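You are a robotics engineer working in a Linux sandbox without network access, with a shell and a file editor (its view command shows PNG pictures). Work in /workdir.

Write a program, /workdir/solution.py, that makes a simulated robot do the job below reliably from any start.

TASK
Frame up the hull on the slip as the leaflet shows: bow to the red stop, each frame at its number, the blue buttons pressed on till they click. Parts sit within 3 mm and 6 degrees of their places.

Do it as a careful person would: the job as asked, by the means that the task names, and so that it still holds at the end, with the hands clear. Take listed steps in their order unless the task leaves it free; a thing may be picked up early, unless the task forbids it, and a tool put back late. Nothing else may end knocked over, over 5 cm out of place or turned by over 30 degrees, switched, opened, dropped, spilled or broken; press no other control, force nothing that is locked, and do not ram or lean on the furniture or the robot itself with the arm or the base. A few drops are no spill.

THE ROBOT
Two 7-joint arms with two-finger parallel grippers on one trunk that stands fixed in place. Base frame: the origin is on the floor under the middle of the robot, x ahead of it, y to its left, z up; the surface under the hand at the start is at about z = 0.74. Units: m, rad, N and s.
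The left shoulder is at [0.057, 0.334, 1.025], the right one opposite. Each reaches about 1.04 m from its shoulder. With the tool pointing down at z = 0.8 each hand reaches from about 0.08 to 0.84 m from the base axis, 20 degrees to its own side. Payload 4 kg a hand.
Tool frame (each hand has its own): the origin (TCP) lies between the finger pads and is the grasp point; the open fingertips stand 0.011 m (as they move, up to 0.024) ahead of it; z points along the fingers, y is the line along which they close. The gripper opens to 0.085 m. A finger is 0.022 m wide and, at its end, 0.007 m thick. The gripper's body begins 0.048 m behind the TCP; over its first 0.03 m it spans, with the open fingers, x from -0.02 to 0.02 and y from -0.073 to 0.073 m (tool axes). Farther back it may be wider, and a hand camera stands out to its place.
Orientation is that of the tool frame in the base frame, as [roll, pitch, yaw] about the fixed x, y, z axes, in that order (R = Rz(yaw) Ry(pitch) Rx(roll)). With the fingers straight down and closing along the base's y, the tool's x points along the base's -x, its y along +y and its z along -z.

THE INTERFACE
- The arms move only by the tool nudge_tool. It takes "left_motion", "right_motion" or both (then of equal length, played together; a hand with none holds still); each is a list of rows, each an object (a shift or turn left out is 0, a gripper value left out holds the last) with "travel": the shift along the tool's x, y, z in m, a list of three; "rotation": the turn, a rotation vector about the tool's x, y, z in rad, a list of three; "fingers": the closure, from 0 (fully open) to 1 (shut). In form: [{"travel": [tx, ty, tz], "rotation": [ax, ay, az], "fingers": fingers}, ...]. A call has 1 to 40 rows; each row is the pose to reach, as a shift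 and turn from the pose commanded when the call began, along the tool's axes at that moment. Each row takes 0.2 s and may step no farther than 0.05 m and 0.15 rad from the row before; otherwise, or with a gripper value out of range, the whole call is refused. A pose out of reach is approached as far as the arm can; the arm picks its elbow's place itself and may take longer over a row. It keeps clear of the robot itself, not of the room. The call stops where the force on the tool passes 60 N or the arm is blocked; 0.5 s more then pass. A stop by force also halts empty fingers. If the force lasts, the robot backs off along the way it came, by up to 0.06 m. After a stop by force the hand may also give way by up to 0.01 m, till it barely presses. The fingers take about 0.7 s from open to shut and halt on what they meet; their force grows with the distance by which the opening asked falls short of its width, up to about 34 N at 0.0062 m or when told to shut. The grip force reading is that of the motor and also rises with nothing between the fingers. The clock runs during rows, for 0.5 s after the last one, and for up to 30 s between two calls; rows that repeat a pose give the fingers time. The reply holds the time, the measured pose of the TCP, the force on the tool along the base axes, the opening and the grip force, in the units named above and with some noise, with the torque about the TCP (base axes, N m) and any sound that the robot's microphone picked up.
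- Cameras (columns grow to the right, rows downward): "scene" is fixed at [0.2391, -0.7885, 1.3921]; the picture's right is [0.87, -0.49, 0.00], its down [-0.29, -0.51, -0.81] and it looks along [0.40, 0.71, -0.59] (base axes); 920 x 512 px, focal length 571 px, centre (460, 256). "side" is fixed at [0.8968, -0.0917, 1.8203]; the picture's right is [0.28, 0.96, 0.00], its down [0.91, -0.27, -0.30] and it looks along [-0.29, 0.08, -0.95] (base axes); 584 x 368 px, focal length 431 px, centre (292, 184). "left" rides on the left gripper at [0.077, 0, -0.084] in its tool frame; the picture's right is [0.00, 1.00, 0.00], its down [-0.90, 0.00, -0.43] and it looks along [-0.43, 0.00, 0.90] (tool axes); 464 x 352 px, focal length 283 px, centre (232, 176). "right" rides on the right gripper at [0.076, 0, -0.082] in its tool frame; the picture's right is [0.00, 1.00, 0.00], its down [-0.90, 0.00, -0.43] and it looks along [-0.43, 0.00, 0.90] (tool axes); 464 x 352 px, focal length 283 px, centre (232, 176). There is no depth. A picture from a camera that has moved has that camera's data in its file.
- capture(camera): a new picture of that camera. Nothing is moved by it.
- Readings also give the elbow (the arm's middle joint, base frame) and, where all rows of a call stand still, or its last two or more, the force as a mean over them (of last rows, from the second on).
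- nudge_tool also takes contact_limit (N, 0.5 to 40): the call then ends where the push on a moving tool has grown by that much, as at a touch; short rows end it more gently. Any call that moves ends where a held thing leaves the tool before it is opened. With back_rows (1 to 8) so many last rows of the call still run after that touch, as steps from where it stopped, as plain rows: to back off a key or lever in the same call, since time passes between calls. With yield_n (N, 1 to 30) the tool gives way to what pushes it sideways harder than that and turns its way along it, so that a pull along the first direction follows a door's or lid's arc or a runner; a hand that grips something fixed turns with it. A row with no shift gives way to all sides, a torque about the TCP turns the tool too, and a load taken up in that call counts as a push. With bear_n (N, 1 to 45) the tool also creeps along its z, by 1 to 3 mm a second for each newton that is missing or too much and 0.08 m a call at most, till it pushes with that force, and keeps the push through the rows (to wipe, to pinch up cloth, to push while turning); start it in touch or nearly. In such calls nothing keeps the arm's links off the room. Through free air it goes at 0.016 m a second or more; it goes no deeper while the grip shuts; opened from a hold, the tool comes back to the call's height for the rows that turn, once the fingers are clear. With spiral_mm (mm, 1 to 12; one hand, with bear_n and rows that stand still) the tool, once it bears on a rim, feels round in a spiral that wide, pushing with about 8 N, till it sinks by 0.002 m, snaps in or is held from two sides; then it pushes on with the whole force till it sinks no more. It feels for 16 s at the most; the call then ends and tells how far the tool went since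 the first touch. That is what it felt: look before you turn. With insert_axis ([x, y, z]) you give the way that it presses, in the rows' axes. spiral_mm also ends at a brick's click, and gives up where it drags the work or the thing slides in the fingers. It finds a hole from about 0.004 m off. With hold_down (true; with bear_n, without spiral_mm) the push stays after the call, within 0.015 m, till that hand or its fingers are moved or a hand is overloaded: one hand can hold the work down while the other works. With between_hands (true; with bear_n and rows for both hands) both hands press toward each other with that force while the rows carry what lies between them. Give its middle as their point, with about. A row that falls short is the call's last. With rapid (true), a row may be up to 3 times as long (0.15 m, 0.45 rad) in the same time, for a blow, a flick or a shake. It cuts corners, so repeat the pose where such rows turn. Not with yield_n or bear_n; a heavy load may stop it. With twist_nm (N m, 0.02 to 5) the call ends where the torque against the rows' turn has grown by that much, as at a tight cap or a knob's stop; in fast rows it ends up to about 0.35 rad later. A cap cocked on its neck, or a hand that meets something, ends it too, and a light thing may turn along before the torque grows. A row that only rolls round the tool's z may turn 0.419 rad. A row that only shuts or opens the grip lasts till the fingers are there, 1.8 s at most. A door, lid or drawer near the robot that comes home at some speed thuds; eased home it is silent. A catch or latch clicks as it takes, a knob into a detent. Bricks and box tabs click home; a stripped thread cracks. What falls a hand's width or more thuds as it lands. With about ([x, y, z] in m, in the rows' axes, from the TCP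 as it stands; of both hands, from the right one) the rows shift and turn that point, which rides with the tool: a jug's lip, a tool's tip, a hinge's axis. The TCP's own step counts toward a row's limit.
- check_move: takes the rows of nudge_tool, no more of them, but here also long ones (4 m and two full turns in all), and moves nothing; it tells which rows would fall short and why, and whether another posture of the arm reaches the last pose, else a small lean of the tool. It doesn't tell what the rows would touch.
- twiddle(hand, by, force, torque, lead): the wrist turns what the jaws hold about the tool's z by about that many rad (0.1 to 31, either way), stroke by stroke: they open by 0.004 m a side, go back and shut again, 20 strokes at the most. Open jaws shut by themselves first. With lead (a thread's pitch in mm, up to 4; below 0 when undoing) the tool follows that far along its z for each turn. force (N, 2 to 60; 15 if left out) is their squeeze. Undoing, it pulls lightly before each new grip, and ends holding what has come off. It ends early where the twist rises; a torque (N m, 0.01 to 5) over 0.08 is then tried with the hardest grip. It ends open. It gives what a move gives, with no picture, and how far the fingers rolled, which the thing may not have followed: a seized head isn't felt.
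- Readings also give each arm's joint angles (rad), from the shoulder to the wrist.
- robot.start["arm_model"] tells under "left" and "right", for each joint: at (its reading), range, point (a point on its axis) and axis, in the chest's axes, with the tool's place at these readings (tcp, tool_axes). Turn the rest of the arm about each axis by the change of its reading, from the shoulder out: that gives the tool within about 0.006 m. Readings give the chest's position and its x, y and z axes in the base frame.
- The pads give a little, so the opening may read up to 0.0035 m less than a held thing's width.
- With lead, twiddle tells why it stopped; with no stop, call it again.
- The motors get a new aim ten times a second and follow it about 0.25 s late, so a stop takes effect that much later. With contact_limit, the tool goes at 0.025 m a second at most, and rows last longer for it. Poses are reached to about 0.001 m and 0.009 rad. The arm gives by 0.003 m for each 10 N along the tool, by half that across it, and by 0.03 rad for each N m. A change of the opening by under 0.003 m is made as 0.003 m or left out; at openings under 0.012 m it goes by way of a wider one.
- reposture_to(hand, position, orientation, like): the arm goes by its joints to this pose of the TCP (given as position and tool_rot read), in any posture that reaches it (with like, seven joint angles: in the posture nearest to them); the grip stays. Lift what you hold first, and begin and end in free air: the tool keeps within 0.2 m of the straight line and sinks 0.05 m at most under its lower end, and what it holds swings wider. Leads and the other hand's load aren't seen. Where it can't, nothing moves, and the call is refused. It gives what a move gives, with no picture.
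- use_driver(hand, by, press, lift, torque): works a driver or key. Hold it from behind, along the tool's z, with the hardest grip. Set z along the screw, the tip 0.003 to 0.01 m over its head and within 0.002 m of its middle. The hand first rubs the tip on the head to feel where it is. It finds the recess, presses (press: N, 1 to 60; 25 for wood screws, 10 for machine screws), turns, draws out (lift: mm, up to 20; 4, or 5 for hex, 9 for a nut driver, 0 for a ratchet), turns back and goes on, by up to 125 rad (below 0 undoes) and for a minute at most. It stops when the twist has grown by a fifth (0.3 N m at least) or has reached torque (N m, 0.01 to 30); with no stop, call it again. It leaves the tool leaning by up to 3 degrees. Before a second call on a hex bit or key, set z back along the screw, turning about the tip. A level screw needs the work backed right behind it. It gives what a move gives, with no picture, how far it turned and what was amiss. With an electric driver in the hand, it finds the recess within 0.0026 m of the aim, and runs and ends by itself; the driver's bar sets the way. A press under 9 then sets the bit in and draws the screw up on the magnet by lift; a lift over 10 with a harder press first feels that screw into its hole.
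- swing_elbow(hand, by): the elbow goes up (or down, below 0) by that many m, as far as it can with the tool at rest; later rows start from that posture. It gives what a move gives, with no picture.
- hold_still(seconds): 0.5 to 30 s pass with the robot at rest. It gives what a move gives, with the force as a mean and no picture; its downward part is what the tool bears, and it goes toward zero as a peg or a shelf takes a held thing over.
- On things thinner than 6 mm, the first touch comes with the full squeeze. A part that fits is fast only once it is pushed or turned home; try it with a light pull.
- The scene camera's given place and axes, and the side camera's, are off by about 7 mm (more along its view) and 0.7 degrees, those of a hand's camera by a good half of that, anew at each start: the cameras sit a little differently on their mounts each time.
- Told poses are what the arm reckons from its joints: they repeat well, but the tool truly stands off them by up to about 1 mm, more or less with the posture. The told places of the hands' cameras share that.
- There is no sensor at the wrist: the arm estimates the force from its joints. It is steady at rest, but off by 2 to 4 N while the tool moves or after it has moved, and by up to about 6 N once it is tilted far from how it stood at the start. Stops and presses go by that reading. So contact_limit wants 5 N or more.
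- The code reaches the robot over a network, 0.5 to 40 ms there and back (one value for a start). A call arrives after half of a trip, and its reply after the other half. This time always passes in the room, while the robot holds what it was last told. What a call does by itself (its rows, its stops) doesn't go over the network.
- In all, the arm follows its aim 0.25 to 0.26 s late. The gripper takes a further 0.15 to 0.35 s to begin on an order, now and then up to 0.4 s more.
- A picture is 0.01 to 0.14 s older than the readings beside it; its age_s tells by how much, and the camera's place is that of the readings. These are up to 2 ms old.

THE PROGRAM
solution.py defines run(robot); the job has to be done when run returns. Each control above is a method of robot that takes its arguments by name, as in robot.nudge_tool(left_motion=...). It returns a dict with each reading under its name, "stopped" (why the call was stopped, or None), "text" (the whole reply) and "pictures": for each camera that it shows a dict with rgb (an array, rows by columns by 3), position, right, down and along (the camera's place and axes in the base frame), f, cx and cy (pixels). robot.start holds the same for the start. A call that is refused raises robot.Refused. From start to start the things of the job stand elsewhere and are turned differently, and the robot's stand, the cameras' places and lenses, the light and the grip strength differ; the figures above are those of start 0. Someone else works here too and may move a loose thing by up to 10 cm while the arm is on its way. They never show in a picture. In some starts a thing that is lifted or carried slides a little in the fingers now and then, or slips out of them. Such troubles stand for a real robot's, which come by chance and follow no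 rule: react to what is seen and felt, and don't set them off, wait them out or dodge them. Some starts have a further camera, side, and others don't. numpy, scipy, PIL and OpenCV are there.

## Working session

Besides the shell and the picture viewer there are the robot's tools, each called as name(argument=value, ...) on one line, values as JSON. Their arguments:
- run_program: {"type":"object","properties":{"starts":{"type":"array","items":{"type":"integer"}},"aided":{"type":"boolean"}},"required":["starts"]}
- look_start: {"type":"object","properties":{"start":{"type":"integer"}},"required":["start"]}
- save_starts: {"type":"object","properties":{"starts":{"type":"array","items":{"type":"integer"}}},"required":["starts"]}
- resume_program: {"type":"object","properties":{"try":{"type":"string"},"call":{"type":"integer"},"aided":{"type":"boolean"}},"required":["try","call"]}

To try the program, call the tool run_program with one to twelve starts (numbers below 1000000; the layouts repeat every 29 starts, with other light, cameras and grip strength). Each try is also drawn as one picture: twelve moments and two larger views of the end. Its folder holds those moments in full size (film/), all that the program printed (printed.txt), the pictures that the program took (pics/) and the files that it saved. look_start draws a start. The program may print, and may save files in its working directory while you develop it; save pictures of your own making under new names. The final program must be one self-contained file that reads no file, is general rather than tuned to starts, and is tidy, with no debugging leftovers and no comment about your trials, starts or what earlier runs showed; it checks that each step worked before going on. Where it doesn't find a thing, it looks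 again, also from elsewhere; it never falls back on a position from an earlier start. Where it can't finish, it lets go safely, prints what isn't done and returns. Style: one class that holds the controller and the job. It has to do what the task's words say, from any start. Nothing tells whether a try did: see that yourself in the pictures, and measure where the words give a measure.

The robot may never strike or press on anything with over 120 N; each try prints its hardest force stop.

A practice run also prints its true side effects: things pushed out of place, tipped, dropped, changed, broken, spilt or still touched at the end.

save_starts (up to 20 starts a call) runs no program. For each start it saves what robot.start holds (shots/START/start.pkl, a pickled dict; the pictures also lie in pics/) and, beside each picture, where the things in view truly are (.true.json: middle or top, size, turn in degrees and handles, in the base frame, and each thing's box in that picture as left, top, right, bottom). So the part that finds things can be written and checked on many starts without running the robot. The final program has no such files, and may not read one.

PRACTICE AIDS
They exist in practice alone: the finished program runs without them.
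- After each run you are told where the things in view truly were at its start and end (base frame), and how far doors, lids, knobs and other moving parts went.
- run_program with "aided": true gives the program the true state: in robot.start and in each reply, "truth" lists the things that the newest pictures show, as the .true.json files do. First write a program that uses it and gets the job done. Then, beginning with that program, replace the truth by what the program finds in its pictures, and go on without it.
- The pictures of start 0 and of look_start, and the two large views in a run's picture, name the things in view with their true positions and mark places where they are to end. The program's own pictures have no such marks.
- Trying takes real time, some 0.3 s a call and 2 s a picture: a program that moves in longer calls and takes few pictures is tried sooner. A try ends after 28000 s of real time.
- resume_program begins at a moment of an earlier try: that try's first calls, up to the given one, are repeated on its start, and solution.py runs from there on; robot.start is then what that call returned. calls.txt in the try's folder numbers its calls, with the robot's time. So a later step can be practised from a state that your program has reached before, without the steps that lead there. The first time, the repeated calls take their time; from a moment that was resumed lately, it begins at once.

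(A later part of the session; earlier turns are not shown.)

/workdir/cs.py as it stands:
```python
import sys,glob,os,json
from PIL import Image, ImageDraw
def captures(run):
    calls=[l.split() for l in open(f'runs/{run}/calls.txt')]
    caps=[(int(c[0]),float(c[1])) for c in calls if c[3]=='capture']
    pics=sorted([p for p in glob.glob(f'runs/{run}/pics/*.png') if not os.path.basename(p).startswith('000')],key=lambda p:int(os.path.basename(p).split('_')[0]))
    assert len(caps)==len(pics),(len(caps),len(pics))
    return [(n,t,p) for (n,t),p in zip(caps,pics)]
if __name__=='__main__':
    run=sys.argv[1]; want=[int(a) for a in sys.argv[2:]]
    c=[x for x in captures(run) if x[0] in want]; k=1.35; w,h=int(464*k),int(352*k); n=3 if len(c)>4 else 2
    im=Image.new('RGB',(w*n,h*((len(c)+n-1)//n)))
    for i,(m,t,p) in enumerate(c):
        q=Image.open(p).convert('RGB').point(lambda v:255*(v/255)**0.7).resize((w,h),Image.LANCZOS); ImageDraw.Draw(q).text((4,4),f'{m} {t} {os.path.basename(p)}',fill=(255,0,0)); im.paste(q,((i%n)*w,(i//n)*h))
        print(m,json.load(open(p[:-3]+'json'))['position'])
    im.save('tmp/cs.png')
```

View /workdir/tmp/cs.png

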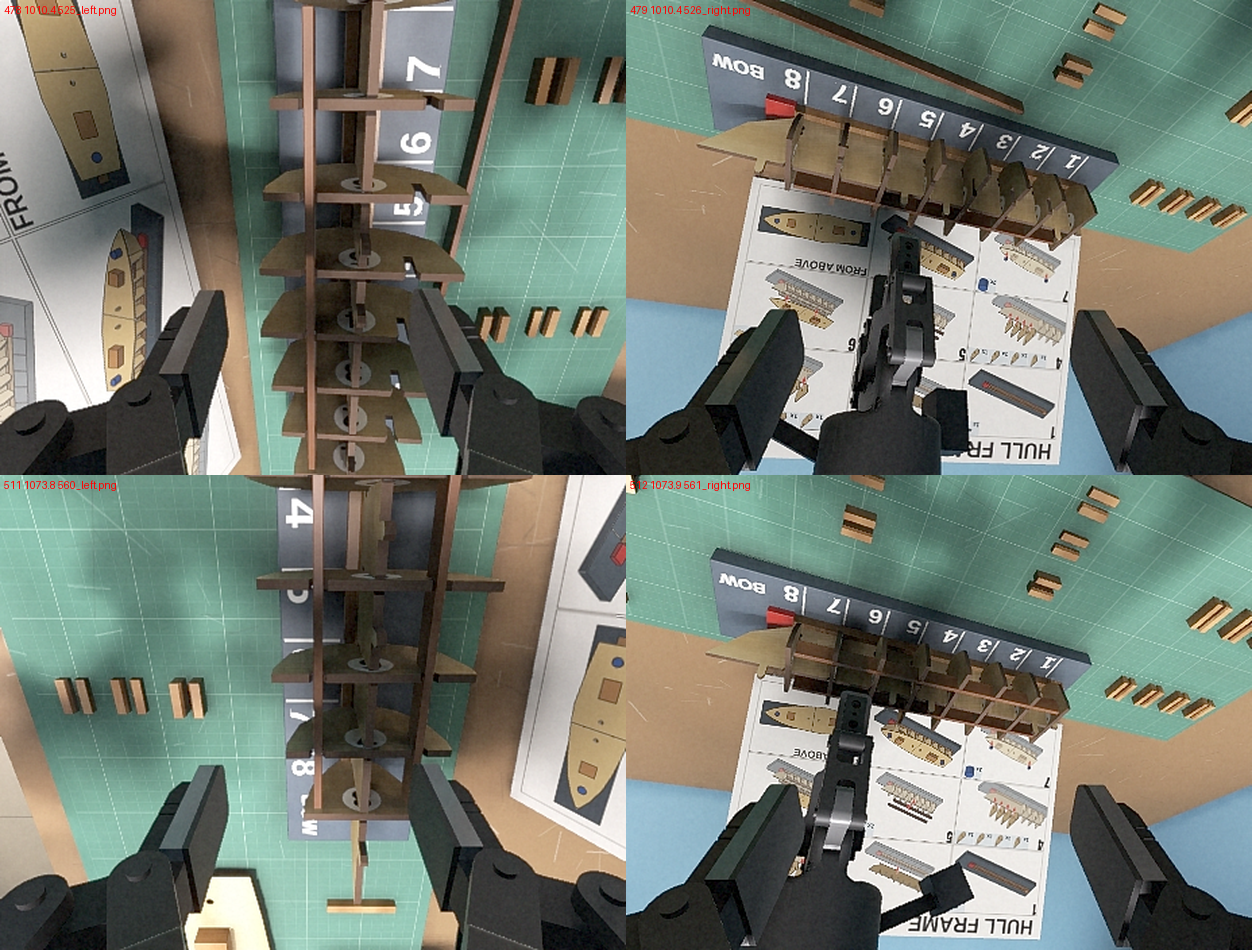

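run_program(starts=[1052,1053,1054,1055,1056,1057,1058,1059,1060])

```text
start 1052: the program ran to its end; ended at 1183 s after 618 calls; force stops 0; side effects: none; picture: runs/041_start1052/film.png
truly, at the start (base frame, m): building slip middle [0.487, 0.015, 0.763], turned -90.0 degrees; keel middle [0.379, 0.012, 0.785], turned -90.0 degrees; hull frame middle [0.353, 0.364, 0.773], turned -90.0 degrees; hull frame middle [0.477, 0.321, 0.773], turned -90.0 degrees; hull frame middle [0.353, 0.278, 0.773], turned -90.0 degrees; hull frame middle [0.477, 0.407, 0.773], turned -90.0 degrees; hull frame middle [0.477, 0.278, 0.773], turned -90.0 degrees; hull frame middle [0.353, 0.321, 0.773], turned -90.0 degrees; hull frame middle [0.477, 0.364, 0.773], turned -90.0 degrees; hull frame middle [0.353, 0.407, 0.773], turned -90.0 degrees; stringer middle [0.278, -0.042, 0.756], turned -108.0 degrees; stringer middle [0.339, 0.02, 0.756], turned -90.0 degrees; aft deck middle [0.373, -0.303, 0.765], turned -90.0 degrees; fore deck middle [0.503, -0.307, 0.765], turned -90.0 degrees; deck button middle [0.286, -0.348, 0.755], turned -16.0 degrees; deck button middle [0.281, -0.414, 0.755], turned -41.0 degrees
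truly, at the end (base frame, m): building slip middle [0.487, 0.015, 0.763], turned -90.0 degrees; keel middle [0.487, 0.008, 0.805], turned -90.0 degrees; hull frame middle [0.487, 0.167, 0.805], turned -90.0 degrees; hull frame middle [0.487, 0.13, 0.805], turned -90.0 degrees; hull frame middle [0.487, 0.092, 0.805], turned -90.0 degrees; hull frame middle [0.487, 0.054, 0.805], turned -90.0 degrees; hull frame middle [0.487, 0.016, 0.805], turned -90.0 degrees; hull frame middle [0.487, -0.022, 0.805], turned -90.0 degrees; hull frame middle [0.487, -0.06, 0.805], turned -90.0 degrees; hull frame middle [0.487, -0.099, 0.805], turned -90.0 degrees; stringer middle [0.463, 0.035, 0.822], turned -90.0 degrees; stringer middle [0.511, 0.035, 0.822], turned -90.0 degrees; aft deck middle [0.488, 0.097, 0.839], turned -90.0 degrees; fore deck middle [0.488, -0.073, 0.839], turned -90.0 degrees; deck button middle [0.487, -0.117, 0.842], turned -22.0 degrees; deck button middle [0.487, 0.149, 0.842], turned 97.0 degrees
The hull is framed up.

start 1053: the program ran to its end; ended at 1824 s after 882 calls; force stops 0; side effects: none; picture: runs/041_start1053/film.png
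truly, at the start (base frame, m): building slip middle [0.614, 0.086, 0.763], turned 90.0 degrees; keel middle [0.479, 0.062, 0.785], turned -90.0 degrees; hull frame middle [0.453, 0.414, 0.773], turned -90.0 degrees; hull frame middle [0.577, 0.371, 0.773], turned -90.0 degrees; hull frame middle [0.453, 0.328, 0.773], turned -90.0 degrees; hull frame middle [0.577, 0.457, 0.773], turned -90.0 degrees; hull frame middle [0.577, 0.328, 0.773], turned -90.0 degrees; hull frame middle [0.453, 0.371, 0.773], turned -90.0 degrees; hull frame middle [0.577, 0.414, 0.773], turned -90.0 degrees; hull frame middle [0.453, 0.457, 0.773], turned -90.0 degrees; stringer middle [0.333, 0.313, 0.742], turned 101.0 degrees; stringer middle [0.439, 0.07, 0.756], turned -90.0 degrees; aft deck middle [0.473, -0.253, 0.765], turned -90.0 degrees; fore deck middle [0.603, -0.257, 0.765], turned -90.0 degrees; deck button middle [0.357, -0.188, 0.748], turned 92.0 degrees; deck button middle [0.356, -0.316, 0.747], turned -4.0 degrees
truly, at the end (base frame, m): building slip middle [0.614, 0.086, 0.763], turned 90.0 degrees; keel middle [0.614, 0.095, 0.805], turned 90.0 degrees; hull frame middle [0.615, -0.065, 0.805], turned -90.0 degrees; hull frame middle [0.614, -0.027, 0.805], turned -90.0 degrees; hull frame middle [0.614, 0.011, 0.805], turned -90.0 degrees; hull frame middle [0.614, 0.087, 0.805], turned -89.0 degrees; hull frame middle [0.614, 0.125, 0.805], turned -90.0 degrees; hull frame middle [0.613, 0.163, 0.805], turned -90.0 degrees; hull frame middle [0.613, 0.201, 0.805], turned -90.0 degrees; stringer middle [0.638, 0.07, 0.822], turned 90.0 degrees; stringer middle [0.59, 0.069, 0.822], turned -90.0 degrees; aft deck middle [0.614, 0.006, 0.839], turned 91.0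 degrees; fore deck middle [0.613, 0.175, 0.839], turned 90.0 degrees; deck button middle [0.615, -0.046, 0.842], turned 22.0 degrees; deck button middle [0.613, 0.22, 0.842], turned 50.0 degrees; tray middle [0.61, -0.56, 0.755], turned -90.0 degrees
fit_in aft deck: it does not go in
fit_in aft button: it does not go in
The hull is framed up.

start 1054: the program ran to its end; ended at 1257 s after 625 calls; force stops 0; side effects: none; picture: runs/041_start1054/film.png
truly, at the start (base frame, m): building slip middle [0.637, 0.065, 0.763], turned -90.0 degrees; keel middle [0.529, 0.062, 0.785], turned -90.0 degrees; hull frame middle [0.503, 0.414, 0.773], turned -90.0 degrees; hull frame middle [0.627, 0.371, 0.773], turned -90.0 degrees; hull frame middle [0.503, 0.328, 0.773], turned -90.0 degrees; hull frame middle [0.627, 0.457, 0.773], turned -90.0 degrees; hull frame middle [0.627, 0.328, 0.773], turned -90.0 degrees; hull frame middle [0.503, 0.371, 0.773], turned -90.0 degrees; hull frame middle [0.627, 0.414, 0.773], turned -90.0 degrees; hull frame middle [0.503, 0.457, 0.773], turned -90.0 degrees; stringer middle [0.453, 0.07, 0.756], turned -90.0 degrees; stringer middle [0.489, 0.07, 0.756], turned -90.0 degrees; aft deck middle [0.523, -0.253, 0.765], turned -90.0 degrees; fore deck middle [0.671, -0.318, 0.763], turned 69.0 degrees; deck button middle [0.425, -0.184, 0.755], turned 140.0 degrees; deck button middle [0.424, -0.336, 0.755], turned 127.0 degrees
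truly, at the end (base frame, m): building slip middle [0.637, 0.065, 0.763], turned -90.0 degrees; keel middle [0.637, 0.056, 0.805], turned -90.0 degrees; hull frame middle [0.637, 0.216, 0.805], turned -90.0 degrees; hull frame middle [0.637, 0.178, 0.805], turned -90.0 degrees; hull frame middle [0.637, 0.14, 0.805], turned -90.0 degrees; hull frame middle [0.637, 0.102, 0.805], turned -90.0 degrees; hull frame middle [0.637, 0.065, 0.805], turned -90.0 degrees; hull frame middle [0.637, 0.026, 0.805], turned -90.0 degrees; hull frame middle [0.637, -0.012, 0.805], turned -90.0 degrees; hull frame middle [0.637, -0.049, 0.805], turned -90.0 degrees; stringer middle [0.661, 0.083, 0.822], turned -90.0 degrees; stringer middle [0.613, 0.083, 0.822], turned -90.0 degrees; aft deck middle [0.637, 0.146, 0.839], turned -90.0 degrees; fore deck middle [0.636, -0.024, 0.839], turned -90.0 degrees; deck button middle [0.637, 0.197, 0.842], turned -152.0 degrees; deck button middle [0.637, -0.069, 0.842], turned -173.0 degrees
The hull is framed up.

start 1055: the program ran to its end; ended at 1221 s after 657 calls; force stops 0; side effects: none; picture: runs/041_start1055/film.png
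truly, at the start (base frame, m): building slip middle [0.537, 0.015, 0.763], turned -90.0 degrees; keel middle [0.429, 0.012, 0.785], turned -90.0 degrees; hull frame middle [0.403, 0.364, 0.773], turned -90.0 degrees; hull frame middle [0.527, 0.321, 0.773], turned -90.0 degrees; hull frame middle [0.403, 0.278, 0.773], turned -90.0 degrees; hull frame middle [0.527, 0.407, 0.773], turned -90.0 degrees; hull frame middle [0.527, 0.278, 0.773], turned -90.0 degrees; hull frame middle [0.403, 0.321, 0.773], turned -90.0 degrees; hull frame middle [0.527, 0.364, 0.773], turned -90.0 degrees; hull frame middle [0.403, 0.407, 0.773], turned -90.0 degrees; stringer middle [0.353, 0.02, 0.756], turned -90.0 degrees; stringer middle [0.389, 0.02, 0.756], turned -90.0 degrees; aft deck middle [0.423, -0.303, 0.765], turned -90.0 degrees; fore deck middle [0.599, -0.328, 0.763], turned 176.0 degrees; deck button middle [0.322, -0.213, 0.755], turned -85.0 degrees; deck button middle [0.318, -0.274, 0.755], turned -33.0 degrees
truly, at the end (base frame, m): building slip middle [0.537, 0.015, 0.763], turned -90.0 degrees; keel middle [0.537, 0.006, 0.805], turned -90.0 degrees; hull frame middle [0.537, 0.166, 0.805], turned -90.0 degrees; hull frame middle [0.537, 0.128, 0.805], turned -90.0 degrees; hull frame middle [0.537, 0.09, 0.805], turned -90.0 degrees; hull frame middle [0.537, 0.052, 0.805], turned -90.0 degrees; hull frame middle [0.537, 0.014, 0.805], turned -90.0 degrees; hull frame middle [0.537, -0.024, 0.805], turned -91.0 degrees; hull frame middle [0.537, -0.062, 0.805], turned -91.0 degrees; hull frame middle [0.537, -0.1, 0.805], turned -90.0 degrees; stringer middle [0.561, 0.033, 0.822], turned -90.0 degrees; stringer middle [0.513, 0.034, 0.822], turned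 -90.0 degrees; aft deck middle [0.538, 0.095, 0.839], turned -90.0 degrees; fore deck middle [0.537, -0.074, 0.839], turned -90.0 degrees; deck button middle [0.537, 0.147, 0.842], turned -88.0 degrees; deck button middle [0.537, -0.119, 0.842], turned -14.0 degrees
The hull is framed up.

start 1056: the program ran to its end; ended at 1344 s after 685 calls; force stops 0; side effects: none; picture: runs/041_start1056/film.png
truly, at the start (base frame, m): building slip middle [0.514, -0.025, 0.763], turned 92.0 degrees; keel middle [0.426, -0.032, 0.785], turned -90.0 degrees; hull frame middle [0.397, 0.32, 0.773], turned -90.0 degrees; hull frame middle [0.522, 0.278, 0.773], turned -90.0 degrees; hull frame middle [0.398, 0.234, 0.773], turned -90.0 degrees; hull frame middle [0.521, 0.364, 0.773], turned -90.0 degrees; hull frame middle [0.522, 0.235, 0.773], turned -90.0 degrees; hull frame middle [0.398, 0.277, 0.773], turned -90.0 degrees; hull frame middle [0.521, 0.321, 0.773], turned -90.0 degrees; hull frame middle [0.397, 0.363, 0.773], turned -90.0 degrees; stringer middle [0.35, -0.024, 0.756], turned -90.0 degrees; stringer middle [0.386, -0.024, 0.756], turned -90.0 degrees; aft deck middle [0.423, -0.346, 0.765], turned -90.0 degrees; fore deck middle [0.631, -0.399, 0.758], turned 34.0 degrees; deck button middle [0.32, -0.362, 0.755], turned -57.0 degrees; deck button middle [0.327, -0.432, 0.755], turned -74.0 degrees
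truly, at the end (base frame, m): building slip middle [0.514, -0.025, 0.763], turned 92.0 degrees; keel middle [0.514, -0.017, 0.805], turned 92.0 degrees; hull frame middle [0.52, -0.177, 0.805], turned 92.0 degrees; hull frame middle [0.519, -0.139, 0.805], turned -88.0 degrees; hull frame middle [0.517, -0.101, 0.805], turned -88.0 degrees; hull frame middle [0.516, -0.063, 0.805], turned -88.0 degrees; hull frame middle [0.514, -0.025, 0.805], turned -88.0 degrees; hull frame middle [0.513, 0.013, 0.805], turned -88.0 degrees; hull frame middle [0.512, 0.051, 0.805], turned -88.0 degrees; hull frame middle [0.51, 0.089, 0.805], turned -88.0 degrees; stringer middle [0.491, -0.045, 0.822], turned -88.0 degrees; stringer middle [0.539, -0.043, 0.822], turned -88.0 degrees; aft deck middle [0.518, -0.107, 0.839], turned 92.0 degrees; fore deck middle [0.512, 0.063, 0.839], turned 92.0 degrees; deck button middle [0.519, -0.158, 0.842], turned -53.0 degrees; deck button middle [0.509, 0.108, 0.842], turned 69.0 degrees
fit_in keel: it slipped out of the fingers
The hull is framed up.

start 1057: the program ran to its end; ended at 1536 s after 783 calls; force stops 0; side effects: none; picture: runs/041_start1057/film.png
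truly, at the start (base frame, m): building slip middle [0.587, -0.035, 0.763], turned -90.0 degrees; keel middle [0.479, -0.038, 0.785], turned -90.0 degrees; hull frame middle [0.453, 0.314, 0.773], turned -90.0 degrees; hull frame middle [0.577, 0.271, 0.773], turned -90.0 degrees; hull frame middle [0.453, 0.228, 0.773], turned -90.0 degrees; hull frame middle [0.577, 0.357, 0.773], turned -90.0 degrees; hull frame middle [0.577, 0.228, 0.773], turned -90.0 degrees; hull frame middle [0.453, 0.271, 0.773], turned -90.0 degrees; hull frame middle [0.577, 0.314, 0.773], turned -90.0 degrees; hull frame middle [0.453, 0.357, 0.773], turned -90.0 degrees; stringer middle [0.381, -0.026, 0.756], turned 90.0 degrees; stringer middle [0.439, -0.03, 0.756], turned -90.0 degrees; aft deck middle [0.473, -0.353, 0.765], turned -90.0 degrees; fore deck middle [0.66, -0.368, 0.759], turned 63.0 degrees; deck button middle [0.354, -0.237, 0.747], turned 79.0 degrees; deck button middle [0.369, -0.35, 0.755], turned 47.0 degrees
truly, at the end (base frame, m): building slip middle [0.587, -0.035, 0.763], turned -90.0 degrees; keel middle [0.587, -0.043, 0.805], turned -90.0 degrees; hull frame middle [0.587, 0.117, 0.805], turned -90.0 degrees; hull frame middle [0.587, 0.079, 0.805], turned -90.0 degrees; hull frame middle [0.587, 0.041, 0.805], turned -90.0 degrees; hull frame middle [0.587, 0.003, 0.805], turned -90.0 degrees; hull frame middle [0.587, -0.035, 0.805], turned -90.0 degrees; hull frame middle [0.587, -0.073, 0.805], turned -90.0 degrees; hull frame middle [0.587, -0.111, 0.805], turned -90.0 degrees; hull frame middle [0.587, -0.149, 0.805], turned -90.0 degrees; stringer middle [0.563, -0.015, 0.822], turned 90.0 degrees; stringer middle [0.611, -0.016, 0.822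], turned -90.0 degrees; aft deck middle [0.587, 0.047, 0.839], turned -90.0 degrees; fore deck middle [0.587, -0.123, 0.839], turned -90.0 degrees; deck button middle [0.587, -0.168, 0.842], turned 69.0 degrees; deck button middle [0.587, 0.098, 0.842], turned 123.0 degrees
fit_in frame 7: it slipped out of the fingers
fit_in frame 8: it slipped out of the fingers
fit_in aft button: it is not where it was
fit_in fore button: it is not where it was
The hull is framed up.

start 1058: the program ran to its end; ended at 1396 s after 725 calls; force stops 0; side effects: none; picture: runs/041_start1058/film.png
truly, at the start (base frame, m): building slip middle [0.587, 0.015, 0.763], turned -90.0 degrees; keel middle [0.479, 0.012, 0.785], turned -90.0 degrees; hull frame middle [0.453, 0.364, 0.773], turned -90.0 degrees; hull frame middle [0.577, 0.321, 0.773], turned -90.0 degrees; hull frame middle [0.453, 0.278, 0.773], turned -90.0 degrees; hull frame middle [0.577, 0.407, 0.773], turned -90.0 degrees; hull frame middle [0.577, 0.278, 0.773], turned -90.0 degrees; hull frame middle [0.453, 0.321, 0.773], turned -90.0 degrees; hull frame middle [0.577, 0.364, 0.773], turned -90.0 degrees; hull frame middle [0.453, 0.407, 0.773], turned -90.0 degrees; stringer middle [0.403, 0.02, 0.756], turned -90.0 degrees; stringer middle [0.439, 0.02, 0.756], turned -90.0 degrees; aft deck middle [0.473, -0.303, 0.765], turned -90.0 degrees; fore deck middle [0.653, -0.313, 0.761], turned 153.0 degrees; deck button middle [0.384, -0.179, 0.755], turned -128.0 degrees; deck button middle [0.344, -0.301, 0.748], turned -83.0 degrees
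truly, at the end (base frame, m): building slip middle [0.587, 0.015, 0.763], turned -90.0 degrees; keel middle [0.587, 0.008, 0.805], turned -90.0 degrees; hull frame middle [0.587, 0.168, 0.805], turned -90.0 degrees; hull frame middle [0.587, 0.13, 0.805], turned -91.0 degrees; hull frame middle [0.587, 0.092, 0.805], turned -91.0 degrees; hull frame middle [0.587, 0.054, 0.805], turned -91.0 degrees; hull frame middle [0.587, 0.016, 0.805], turned -90.0 degrees; hull frame middle [0.587, -0.022, 0.805], turned -90.0 degrees; hull frame middle [0.587, -0.06, 0.805], turned -91.0 degrees; hull frame middle [0.587, -0.098, 0.805], turned -90.0 degrees; stringer middle [0.611, 0.035, 0.822], turned -90.0 degrees; stringer middle [0.563, 0.036, 0.822], turned -90.0 degrees; aft deck middle [0.588, 0.097, 0.839], turned -90.0 degrees; fore deck middle [0.587, -0.072, 0.839], turned -90.0 degrees; deck button middle [0.587, -0.117, 0.842], turned -127.0 degrees; deck button middle [0.587, 0.149, 0.842], turned 104.0 degrees
fit_in aft button: it is not where it was
fit_in fore button: it is not where it was
The hull is framed up.

start 1059: the program ran to its end; ended at 1300 s after 645 calls; force stops 0; side effects: none; picture: runs/041_start1059/film.png
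truly, at the start (base frame, m): building slip middle [0.637, 0.015, 0.763], turned -90.0 degrees; keel middle [0.529, 0.012, 0.785], turned -90.0 degrees; hull frame middle [0.503, 0.364, 0.773], turned -90.0 degrees; hull frame middle [0.627, 0.321, 0.773], turned -90.0 degrees; hull frame middle [0.503, 0.278, 0.773], turned -90.0 degrees; hull frame middle [0.627, 0.407, 0.773], turned -90.0 degrees; hull frame middle [0.627, 0.278, 0.773], turned -90.0 degrees; hull frame middle [0.503, 0.321, 0.773], turned -90.0 degrees; hull frame middle [0.627, 0.364, 0.773], turned -90.0 degrees; hull frame middle [0.503, 0.407, 0.773], turned -90.0 degrees; stringer middle [0.424, 0.247, 0.756], turned 95.0 degrees; stringer middle [0.489, 0.02, 0.756], turned -90.0 degrees; aft deck middle [0.523, -0.302, 0.765], turned -90.0 degrees; fore deck middle [0.698, -0.35, 0.763], turned -176.0 degrees; deck button middle [0.399, -0.169, 0.748], turned 118.0 degrees; deck button middle [0.405, -0.298, 0.747], turned -172.0 degrees
truly, at the end (base frame, m): building slip middle [0.637, 0.015, 0.763], turned -90.0 degrees; keel middle [0.637, 0.007, 0.805], turned -90.0 degrees; hull frame middle [0.637, 0.167, 0.805], turned -90.0 degrees; hull frame middle [0.637, 0.129, 0.805], turned -90.0 degrees; hull frame middle [0.637, 0.091, 0.805], turned -90.0 degrees; hull frame middle [0.637, 0.053, 0.805], turned -90.0 degrees; hull frame middle [0.637, 0.015, 0.805], turned -90.0 degrees; hull frame middle [0.637, -0.023, 0.805], turned -90.0 degrees; hull frame middle [0.637, -0.061, 0.805], turned -90.0 degrees; hull frame middle [0.637, -0.099, 0.805], turned -90.0 degrees; stringer middle [0.661, 0.034, 0.822], turned 90.0 degrees; stringer middle [0.613, 0.034, 0.822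], turned -90.0 degrees; aft deck middle [0.636, 0.096, 0.839], turned -90.0 degrees; fore deck middle [0.638, -0.073, 0.839], turned -90.0 degrees; deck button middle [0.637, 0.148, 0.842], turned 163.0 degrees; deck button middle [0.637, -0.118, 0.842], turned -90.0 degrees
fit_in starboard stringer: it slipped out of the fingers
The hull is framed up.

start 1060: the program ran to its end; ended at 1811 s after 872 calls; force stops 0; side effects: none; picture: runs/041_start1060/film.png
truly, at the start (base frame, m): building slip middle [0.56, 0.113, 0.763], turned 88.0 degrees; keel middle [0.479, 0.112, 0.785], turned -90.0 degrees; hull frame middle [0.453, 0.464, 0.773], turned -90.0 degrees; hull frame middle [0.577, 0.421, 0.773], turned -90.0 degrees; hull frame middle [0.453, 0.378, 0.773], turned -90.0 degrees; hull frame middle [0.577, 0.507, 0.773], turned -90.0 degrees; hull frame middle [0.577, 0.378, 0.773], turned -90.0 degrees; hull frame middle [0.453, 0.421, 0.773], turned -90.0 degrees; hull frame middle [0.577, 0.464, 0.773], turned -90.0 degrees; hull frame middle [0.453, 0.507, 0.773], turned -90.0 degrees; stringer middle [0.39, 0.005, 0.756], turned -90.0 degrees; stringer middle [0.439, 0.12, 0.756], turned -90.0 degrees; aft deck middle [0.473, -0.203, 0.765], turned -90.0 degrees; fore deck middle [0.615, -0.246, 0.765], turned -77.0 degrees; deck button middle [0.387, -0.285, 0.755], turned -12.0 degrees; deck button middle [0.496, -0.312, 0.755], turned 1.0 degrees
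truly, at the end (base frame, m): building slip middle [0.56, 0.113, 0.763], turned 88.0 degrees; keel middle [0.56, 0.121, 0.805], turned 88.0 degrees; hull frame middle [0.555, -0.039, 0.805], turned -91.0 degrees; hull frame middle [0.556, -0.001, 0.805], turned -92.0 degrees; hull frame middle [0.557, 0.037, 0.805], turned -92.0 degrees; hull frame middle [0.559, 0.075, 0.805], turned -92.0 degrees; hull frame middle [0.56, 0.113, 0.805], turned -92.0 degrees; hull frame middle [0.561, 0.151, 0.805], turned -92.0 degrees; hull frame middle [0.562, 0.189, 0.805], turned -92.0 degrees; hull frame middle [0.563, 0.226, 0.805], turned -92.0 degrees; stringer middle [0.535, 0.094, 0.822], turned -92.0 degrees; stringer middle [0.583, 0.092, 0.822], turned -92.0 degrees; aft deck middle [0.558, 0.031, 0.839], turned 89.0 degrees; fore deck middle [0.563, 0.201, 0.839], turned 88.0 degrees; deck button middle [0.556, -0.02, 0.842], turned 46.0 degrees; deck button middle [0.564, 0.246, 0.842], turned 55.0 degrees
fit_in starboard stringer: it slipped out of the fingers
fit_in fore deck: it slipped out of the fingers
fit_in fore button: it is not where it was
fit_in fore button: it is not where it was
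fit_in fore button: it is not where it was
fit_in fore button: it is not where it was
The hull is framed up.
```

```bash
cd /workdir; grep -n "^TRIES" solution.py; python -c "
from cs import captures
print([(n,int(t),p.split('_')[-1][0]) for n,t,p in captures('041_start1060') if 1250<t])
print([(n,int(t),p.split('_')[-1][0]) for n,t,p in captures('041_start1053') if 780<t<1100])
"; sed -n '/def blue_spots/,/def find_tumbled/p;/def doubt/,/def find_parts/p;/def seek/,/def identify/p;/def find_again/,/def grip/p' solution.py
```

```text
1054:TRIES = 14
[(614, 1254, 'r'), (615, 1254, 'l'), (622, 1266, 'r'), (623, 1266, 'l'), (628, 1273, 'r'), (629, 1273, 'l'), (634, 1287, 'l'), (638, 1291, 'l'), (642, 1296, 'l'), (647, 1308, 'l'), (650, 1312, 'l'), (653, 1316, 'l'), (656, 1320, 'l'), (659, 1331, 'l'), (662, 1340, 'l'), (665, 1344, 'l'), (668, 1347, 'l'), (672, 1353, 'l'), (675, 1358, 'l'), (678, 1370, 'l'), (684, 1390, 'r'), (689, 1404, 'l'), (692, 1411, 'l'), (695, 1421, 'l'), (699, 1432, 'r'), (702, 1439, 'r'), (705, 1448, 'r'), (709, 1459, 'l'), (713, 1464, 'l'), (717, 1468, 'l'), (722, 1481, 'l'), (725, 1485, 'l'), (728, 1488, 'l'), (731, 1492, 'l'), (734, 1498, 'l'), (737, 1513, 'l'), (740, 1520, 'l'), (743, 1527, 'l'), (746, 1536, 'l'), (750, 1547, 'r'), (753, 1554, 'r'), (756, 1563, 'r'), (760, 1574, 'l'), (764, 1579, 'l'), (768, 1585, 'l'), (773, 1596, 'l'), (776, 1600, 'l'), (779, 1604, 'l'), (782, 1608, 'l'), (785, 1613, 'l'), (788, 1628, 'l'), (791, 1635, 'l'), (794, 1642, 'l'), (797, 1652, 'l'), (801, 1663, 'r'), (804, 1670, 'r'), (807, 1679, 'r'), (810, 1687, 'r'), (814, 1692, 'r'), (818, 1699, 'r'), (824, 1714, 'l'), (827, 1717, 'l'), (830, 1719, 'l'), (833, 1726, 'l'), (842, 1747, 'l'), (843, 1747, 'r'), (850, 1756, 'l'), (851, 1756, 'r'), (855, 1761, 'l'),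 (856, 1761, 'r'), (861, 1777, 'l'), (864, 1781, 'l'), (868, 1795, 'r'), (871, 1800, 'r')]
[(380, 782, 'l'), (381, 783, 'r'), (390, 796, 'l'), (391, 796, 'r'), (397, 824, 'r'), (400, 826, 'r'), (403, 834, 'r'), (413, 855, 'r'), (417, 865, 'r'), (418, 865, 'l'), (432, 908, 'l'), (433, 908, 'r'), (443, 922, 'l'), (444, 922, 'r'), (449, 947, 'r'), (452, 950, 'r'), (455, 953, 'r'), (458, 959, 'r'), (467, 984, 'r'), (468, 984, 'l'), (473, 991, 'r'), (474, 991, 'l'), (480, 998, 'r'), (481, 998, 'l'), (489, 1007, 'r'), (490, 1007, 'l'), (499, 1016, 'r'), (500, 1016, 'l'), (505, 1022, 'r'), (506, 1022, 'l'), (524, 1069, 'r'), (527, 1084, 'r'), (530, 1090, 'r'), (533, 1094, 'r'), (536, 1098, 'r')]
    def blue_spots(self, view, level):
        """Where a view shows blue spots that may be buttons at that level, but for those drawn on the leaflet."""
        spots, camera = blobs(view, view.blue, level, 2 * BUTTON_RADIUS * MM), inverse(chain_pose(view.chain))[:3, 3]
        drawn = blocked(LEAFLET, self.leaflet.T, spots + 0.015 * unit(spots - camera), camera)
        return spots[self.on_mat(spots, 0.15) & ~drawn]

    def find_buttons(self, views, group, heights=(4,)):
        """Finds the blue spots that several views agree on. How a button lies is seen later, from close by."""
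        found = []
        for height in heights:
            spots = np.vstack([self.blue_spots(view, self.level + height * MM) for view in views])
            for near in np.linalg.norm(spots[:, None] - spots, axis=2) < 0.011:
                middle = spots[near].mean(0)
                in_slip = within(SLIP, apply(inverse(self.slip.T), middle[None]), 0.015 * (height < BOARD))[0]
                scatter = np.linalg.norm(spots[near].std(0)) / 0.005
                votes = near.sum() * (1 - 0.8 * in_slip) - scatter - 2 * self.sought_in_vain(BUTTON, middle)
                found.append((votes, supposed(BUTTON, pose(middle - BUTTON.middle))))
        for votes, trial in sorted(found, key=lambda one: -one[0]):
            waiting = [part for part in group if part.T is None]
            if waiting and not self.is_taken(trial) and (votes > 1.3 or len(heights) == 1):
                waiting[0].T = trial.T

    def find_tumbled(self, views, shape, spot):
    def doubt(self, thing):
        """What speaks against a find: it is sunk in the mat or hangs beside it, or it was sought there in vain."""
        middle, height = self.middle(thing), lowest([(thing.shape, thing.T)]) - self.level
        if self.on_mat(apply(thing.T, thing.shape.corners), 0).all():
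            unlikely = height < -3.5 * MM
        else:
            unlikely = height > -5.5 * MM and not self.on_mat(middle, 0)
        return 0.06 * (self.sought_in_vain(thing.shape, middle) + unlikely)

    def sought_in_vain(self, shape, middle):
        return sum(one is shape and np.linalg.norm(place - middle) < 0.03 for one, place in self.doubtful)

    def is_taken(self, trial):
        """Whether a known part is there."""
        for part in self.parts:
            if part.T is not None:
                shared = within(part.shape, apply(inverse(self.where(part)) @ trial.T, trial.shape.wire), MM).mean()
                alike = 0.5 < part.shape.radius / trial.shape.radius < 2 and part is not self.keel
                if shared > 0.35 or alike and np.linalg.norm(self.middle(part) - self.middle(trial)) < 0.008:
                    return True
        return False

    def find_parts(self, views, bar=SEEN):
    def seek(self, part, spot):
        """Looks from all sides for a part that has fallen or been moved near that spot.
        Returns the rated finds of a plate."""
        spot, views = np.r_[spot[:2], self.level + 0.02], []
        for hand in sorted(HANDS, key=lambda hand: -side_of(hand) * spot[1]):
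            if len(views) < 4:
                tools = [self.viewpoint(hand, spot, azimuth, 32, 0.32) for azimuth in (120, 60, 0, -60, -120, 180)]
                views += self.look_from(hand, [self.within_reach(hand, tool) for tool in tools[::side_of(hand)]])
        self.bare |= green_map(views, self.level)
        if views and part.kind == "button":
            self.find_buttons(views, [part], range(-4, 120, 8))
        return self.find_tumbled(views, part.shape, spot) if views and part.kind != "button" else []

    def locate(self, part):
        """Looks for a part near where it was last, all over the table, and ever farther around.
        The longer that takes, the less sure a find has to be."""
        views, found = [], [(0, None)]
        for round_, shift in enumerate((0 * X, 0.18 * Y, -0.18 * Y, 0.12 * X)):
            bar = SURE + (SEEN - SURE) * round_ / 3
            if part.T is None and part.near is not None:
                found += self.seek(part, part.near + shift)
                share, best = max(found, key=lambda one: one[0])
                if share > bar:
                    part.T = best.T
            if not self.choose(part):
                views += self.overview(round_)
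                self.survey(views, bar)
            if self.choose(part):
                return
        raise RuntimeError("it was not found")

    def choose(self, part):
        """Lets a part change places with one of its shape that is easier to get; tells whether its place is known."""
        for twin in self.parts:
            if twin is not part and twin.shape is part.shape and twin.T is not None and twin.holder is None:
                if part.T is None or self.risk(part) > max(self.risk(twin), RISKY):
                    (part.T, part.near, part.tried), (twin.T, twin.near, twin.tried) = (
                        (one.T, one.near, one.tried) for one in (twin, part))
        return part.T is not None

    def confirm(self, part, share):
        if share < 0.8 * SEEN:
            self.doubtful.append((part.shape, self.middle(part)))
            self.lose(part, "it is not where it was")

    def examine(self, button):
        """Looks at a button from close by: whether it stands or lies, and which end has the hole."""
        middle = self.middle(button)
        hand = "left" if middle[1] > 0 else "right"
        tools = [self.viewpoint(hand, middle, azimuth, 45, 0.22) for azimuth in (0, 70, -70, 125, -125, 35, -35)]
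        views = list(itertools.islice(self.look_from(hand, tools), 3))
        if not views:
            self.confirm(button, 0)
        spots = np.vstack([self.blue_spots(view, middle[2]) for view in views])
        spots = spots[np.linalg.norm(spots - middle, axis=1) < 0.018]
        middle, found = np.median(spots, axis=0) if len(spots) else middle, []
        for turn in [np.eye(4), *(pose(turn=yaw * DEG * Z) @ pose(turn=90 * DEG * X) for yaw in range(0, 180, 45))]:
            button.T, button.holder = pose(middle) @ turn @ pose(-BUTTON.middle), None
            self.fit(views, button, 4, 15, 14, 5, 0.2)
            found.append((self.fit(views, button, 1.5, 5, 6, 1.5, 0.2), button.T))
        share, button.T = max(found, key=lambda one: one[0])
        shares = [self.fit([view], supposed(BUTTON, button.T), 0.3, 1, 3, 0.3, 0.1) for view in views]
        self.confirm(button, max([share, *sorted(shares)[-2:-1]]))
        ends = [(*darkness_of_end(view, button.T, end), end) for view in views for end in (0, BUTTON_HEIGHT * MM)]
        _, darkness, height = max(ends)
        if (darkness > 0.3) != (height == 0):
            button.T = button.T @ turned(np.pi * X, BUTTON.middle)

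    def identify(self, part, views):
    def find_again(self, part, views):
        """Fits a part that is about to be taken to close views of it."""
        unsure = (3, 3) if "deck" in part.kind else (1.5, 0.2 if part.kind == "button" else 0.7)
        share = self.fit(views, part, 4, 10 if part.kind == "button" else 2, 12, *unsure)
        self.confirm(part, share)

    def grip(self, hand, part, grasp):
```

```bash
cd /workdir && python cs.py 041_start1060 634 638 642 709 713 717 810 814 818
```

```text
634 [0.3864, 0.5699, 0.9003]
638 [0.2901, 0.7115, 0.9005]
642 [0.1536, 0.6954, 0.9001]
709 [0.4209, 0.4964, 0.901]
713 [0.3246, 0.6381, 0.9004]
717 [0.1885, 0.6219, 0.9008]
810 [0.6499, -0.307, 0.8999]
814 [0.5426, -0.1672, 0.9]
818 [0.5553, -0.4543, 0.8993]
```

View /workdir/tmp/cs.png

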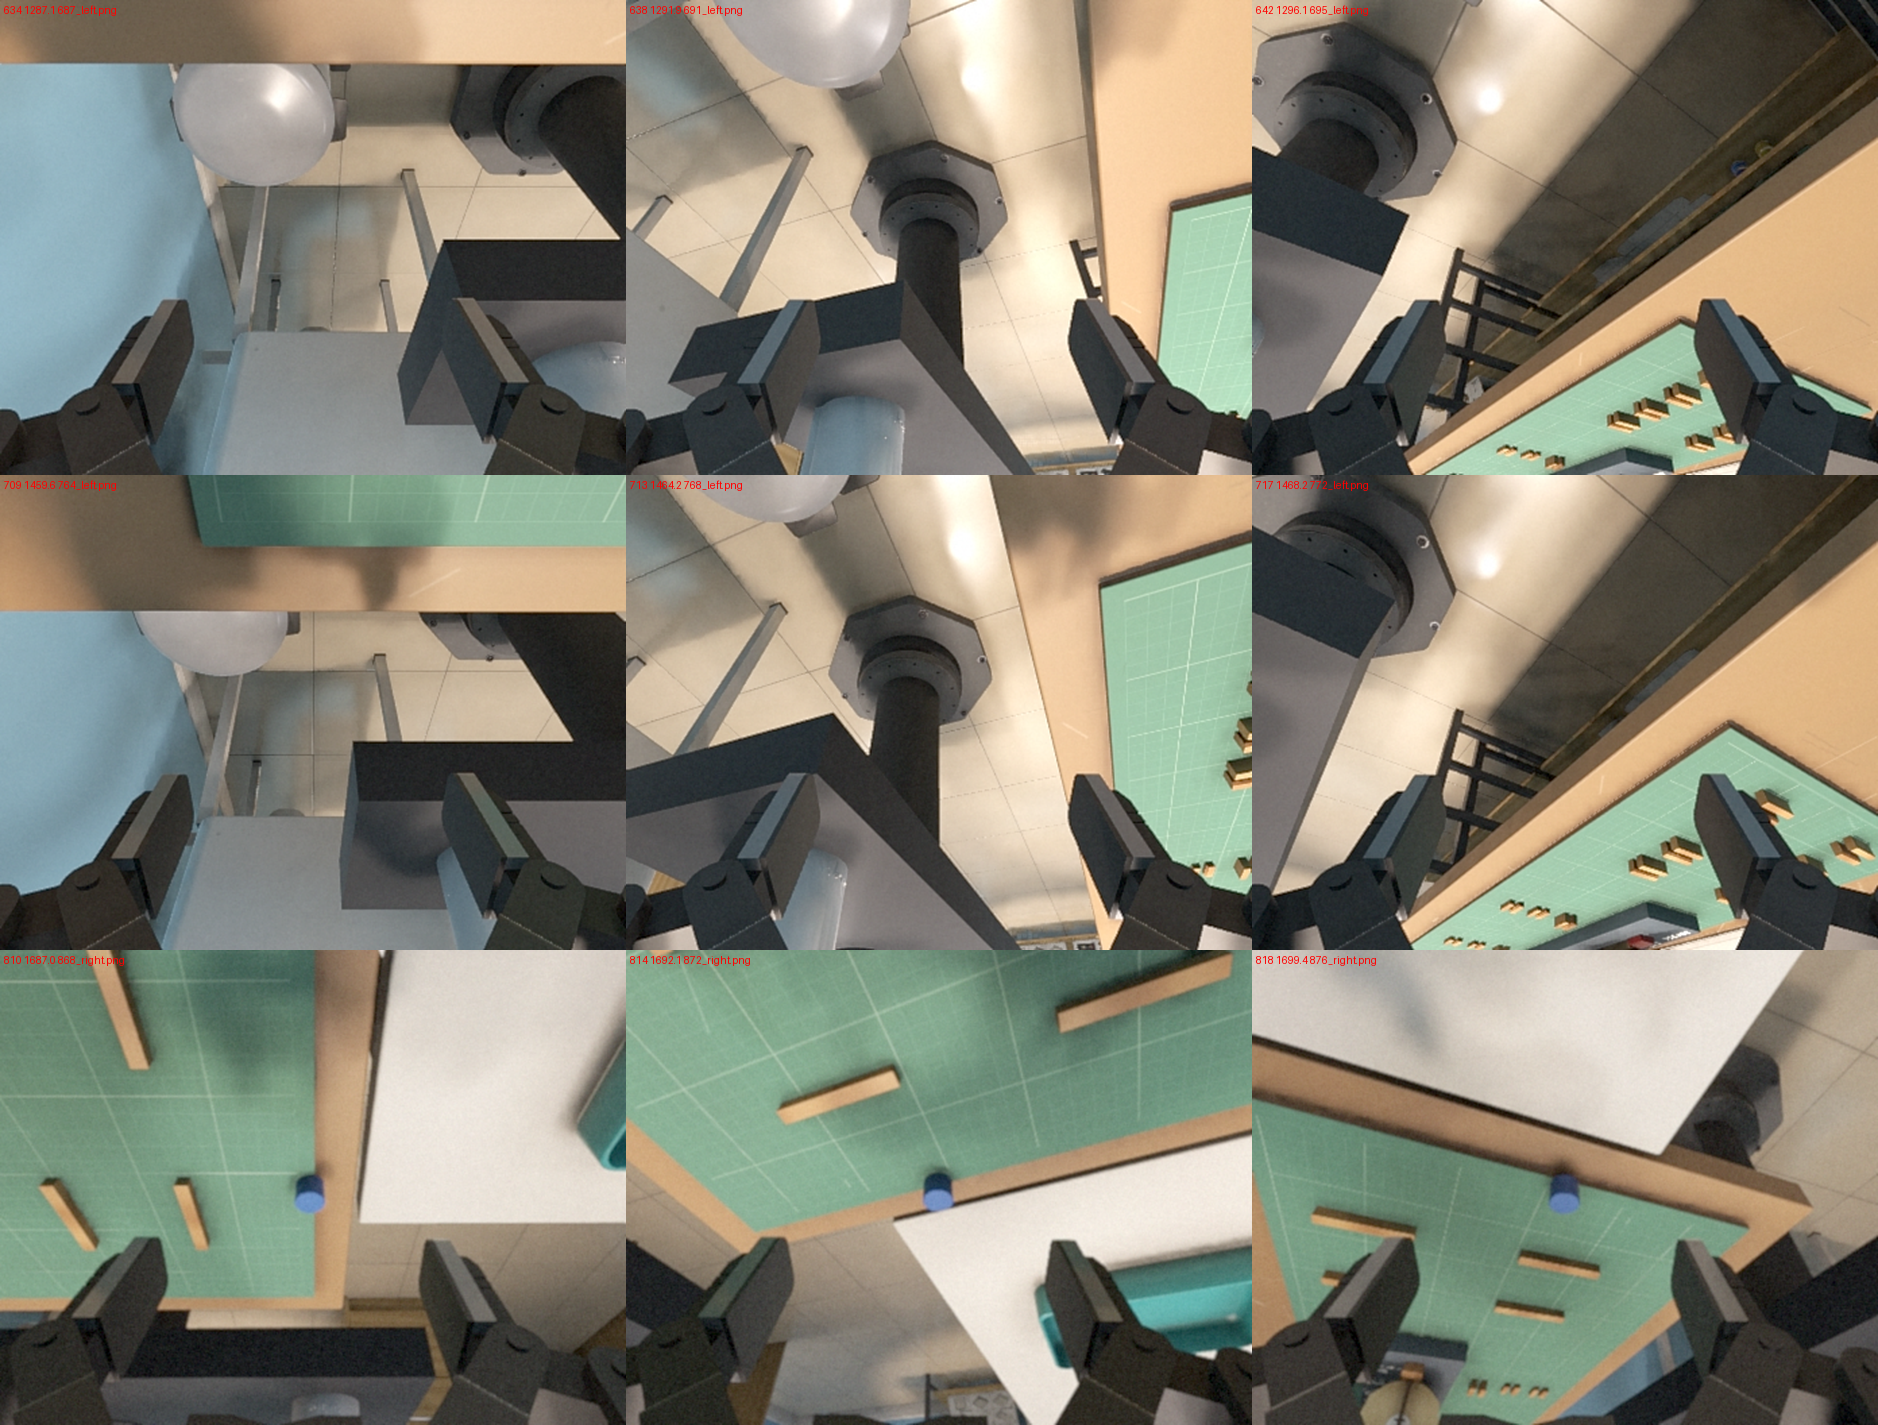

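```bash
cd /workdir && sed -n '/def on_mat/,/def parking/p;/def find_parts/,/def seek/p' solution.py; grep -n "^def blobs" -A22 solution.py; grep -n "blue" solution.py; grep -n "^MAT_HALF" solution.py
```

```text
    def on_mat(self, points, margin):
        return (np.abs(apply(inverse(self.mat.T), points)[..., :2]) < MAT_HALF * MM + margin).all(-1)

    def on_table(self, points):
        """Whether points are surely on the table, whose edges lie close to the mat but for its far side."""
        return self.on_mat(points, 0) | self.on_mat(points - 0.25 * X, 0)

    def floor(self, points):
        return self.level - MAT_THICKNESS * MM * ~self.on_mat(points, 2 * MM)

    def parking(self, hand):
    def find_parts(self, views, bar=SEEN):
        self.bare |= green_map(views, self.level)
        for stray in (False, False, True):
            for kind in ("keel", "aft deck", "fore deck", "frame", "stringer"):
                group = [part for part in self.parts if part.kind == kind and part.T is None]
                if group:
                    self.find_kind(views, group, stray, bar)
        self.find_buttons(views, self.parts[-2:])

    def first_survey(self):
        start = [make_view(picture) for picture in self.robot.start["pictures"].values()]
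        for view in start:
            view.chain = [inverse(view.told)]
        self.find_mat(start, [])
        for round_ in range(4):
            views = self.overview(round_)
            self.find_mat(views, start)
            if self.find_slip(views):
                views = self.calibrate(views)
                self.find_leaflet(views + start)
                return self.find_parts(views)
        raise RuntimeError("the slip was not found")

    def find_mat(self, views, farther_views):
        middle = middle_of_mat(views, self.level)
        if middle is not None:
            self.mat.T = pose(middle)
        self.find_leaflet(views + farther_views)

    def find_leaflet(self, views):
        """Finds the leaflet, which leans on the table behind the mat."""
        self.leaflet.T = leaflet_pose(views, self.mat.T @ pose(np.array([MAT_HALF[0] + 60, 0, -MAT_THICKNESS]) * MM))

    def survey(self, views, bar):
        """Finds the slip and the loose parts afresh."""
        for view in views:
            claim(view, [])
        if self.fit(views, self.slip, 2, 0.5, 5, 0.05, 0.002) < SEEN:
            self.find_slip(views[-4:])
        for part in self.parts:
            if part.holder is None:
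                self.forget(part)
        self.find_parts(views, bar)

    def seek(self, part, spot):
768:def blobs(view, colour, level, width):
769-    """The places of the blobs in a view's map of a colour that are about that wide at that level."""
770-    mask = ((colour > 0.5) & (view.hidden == 0)).astype(np.uint8)
771-    _, _, stats, middles = cv2.connectedComponentsWithStats(cv2.morphologyEx(mask, cv2.MORPH_OPEN, np.ones((3, 3))))
772-    places = np.c_[on_level(view, middles[1:], level), np.full(len(middles) - 1, level)]
773-    widths = np.sqrt(stats[1:, cv2.CC_STAT_AREA]) * apply(chain_pose(view.chain), places)[:, 2] / view.f
774-    return places[(widths > 0.55 * width) & (widths < 1.6 * width)]
775-
776-
777-def darkness_of_end(view, T, height):
778-    """How squarely the view faces that end of a button, and how much darker its middle is than its rim."""
779-    face = chain_pose(view.chain) @ T @ pose(height * Z)
780-    facing = -np.sign(height - BUTTON.middle[2]) * face[:3, 2] @ unit(face[:3, 3])
781-    ring = np.c_[circle(0, 0, MM), np.zeros(20)]
782-    ring = ring[ring @ T[2, :3] > -0.3 * MM]
783-    middle, rim = (np.median(sample(view.rgb, project(view, apply(face, radius * ring)))[:, 2]) for radius in (2, 6))
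784-    return facing, 1 - (middle + 5) / (rim + 5)
785-
786-
787-GRID_STEP = 4 * MM
788-GRID = np.stack([*np.indices((225, 450)), np.zeros((225, 450))], -1) * GRID_STEP + (0.1, -0.9, 0)
789-
790-
108:COLOURS = {"ply": WOOD, "oak": WOOD, "blue": BLUE, "red": RED}
233:    body = prism(circle(0, 0, BUTTON_RADIUS, 24), 0, BUTTON_HEIGHT, stuff="blue", round_=True)
562:    """A picture, with how much each pixel looks like wood, blue or red plastic, and the green mat."""
565:    red, blue = logs[..., 0] - logs[..., 1], logs[..., 2] - logs[..., 1]
567:    wood = ramp(red - blue + 0.1 * ramp(rgb[..., 0], 235, 255), 0.08, 0.22) * ramp(red, -0.25, -0.1)
568:    plastic = ramp(blue - red, 0.18, 0.32) * ramp(blue, 0.05, 0.15)
570:             np.maximum(plastic, dark * ramp(blue - red, -0.55, -0.3)),
571:             ramp(red + blue, 0.1, 0.3), np.ones_like(red)]
572:    return Record(rgb=rgb, colour=cv2.cvtColor(rgb, cv2.COLOR_RGB2YCrCb) * np.float32([1, 1.5, 1.5]), blue=plastic,
573:                  stuff=np.dstack(stuff), mat=ramp(-red, 0.1, 0.2) * ramp(-blue, 0.03, 0.1), contrast=5.0,
1458:    def blue_spots(self, view, level):
1459:        """Where a view shows blue spots that may be buttons at that level, but for those drawn on the leaflet."""
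1460:        spots, camera = blobs(view, view.blue, level, 2 * BUTTON_RADIUS * MM), inverse(chain_pose(view.chain))[:3, 3]
1465:        """Finds the blue spots that several views agree on. How a button lies is seen later, from close by."""
1468:            spots = np.vstack([self.blue_spots(view, self.level + height * MM) for view in views])
1617:        spots = np.vstack([self.blue_spots(view, middle[2]) for view in views])
100:MAT_HALF = np.array([150, 430])
```

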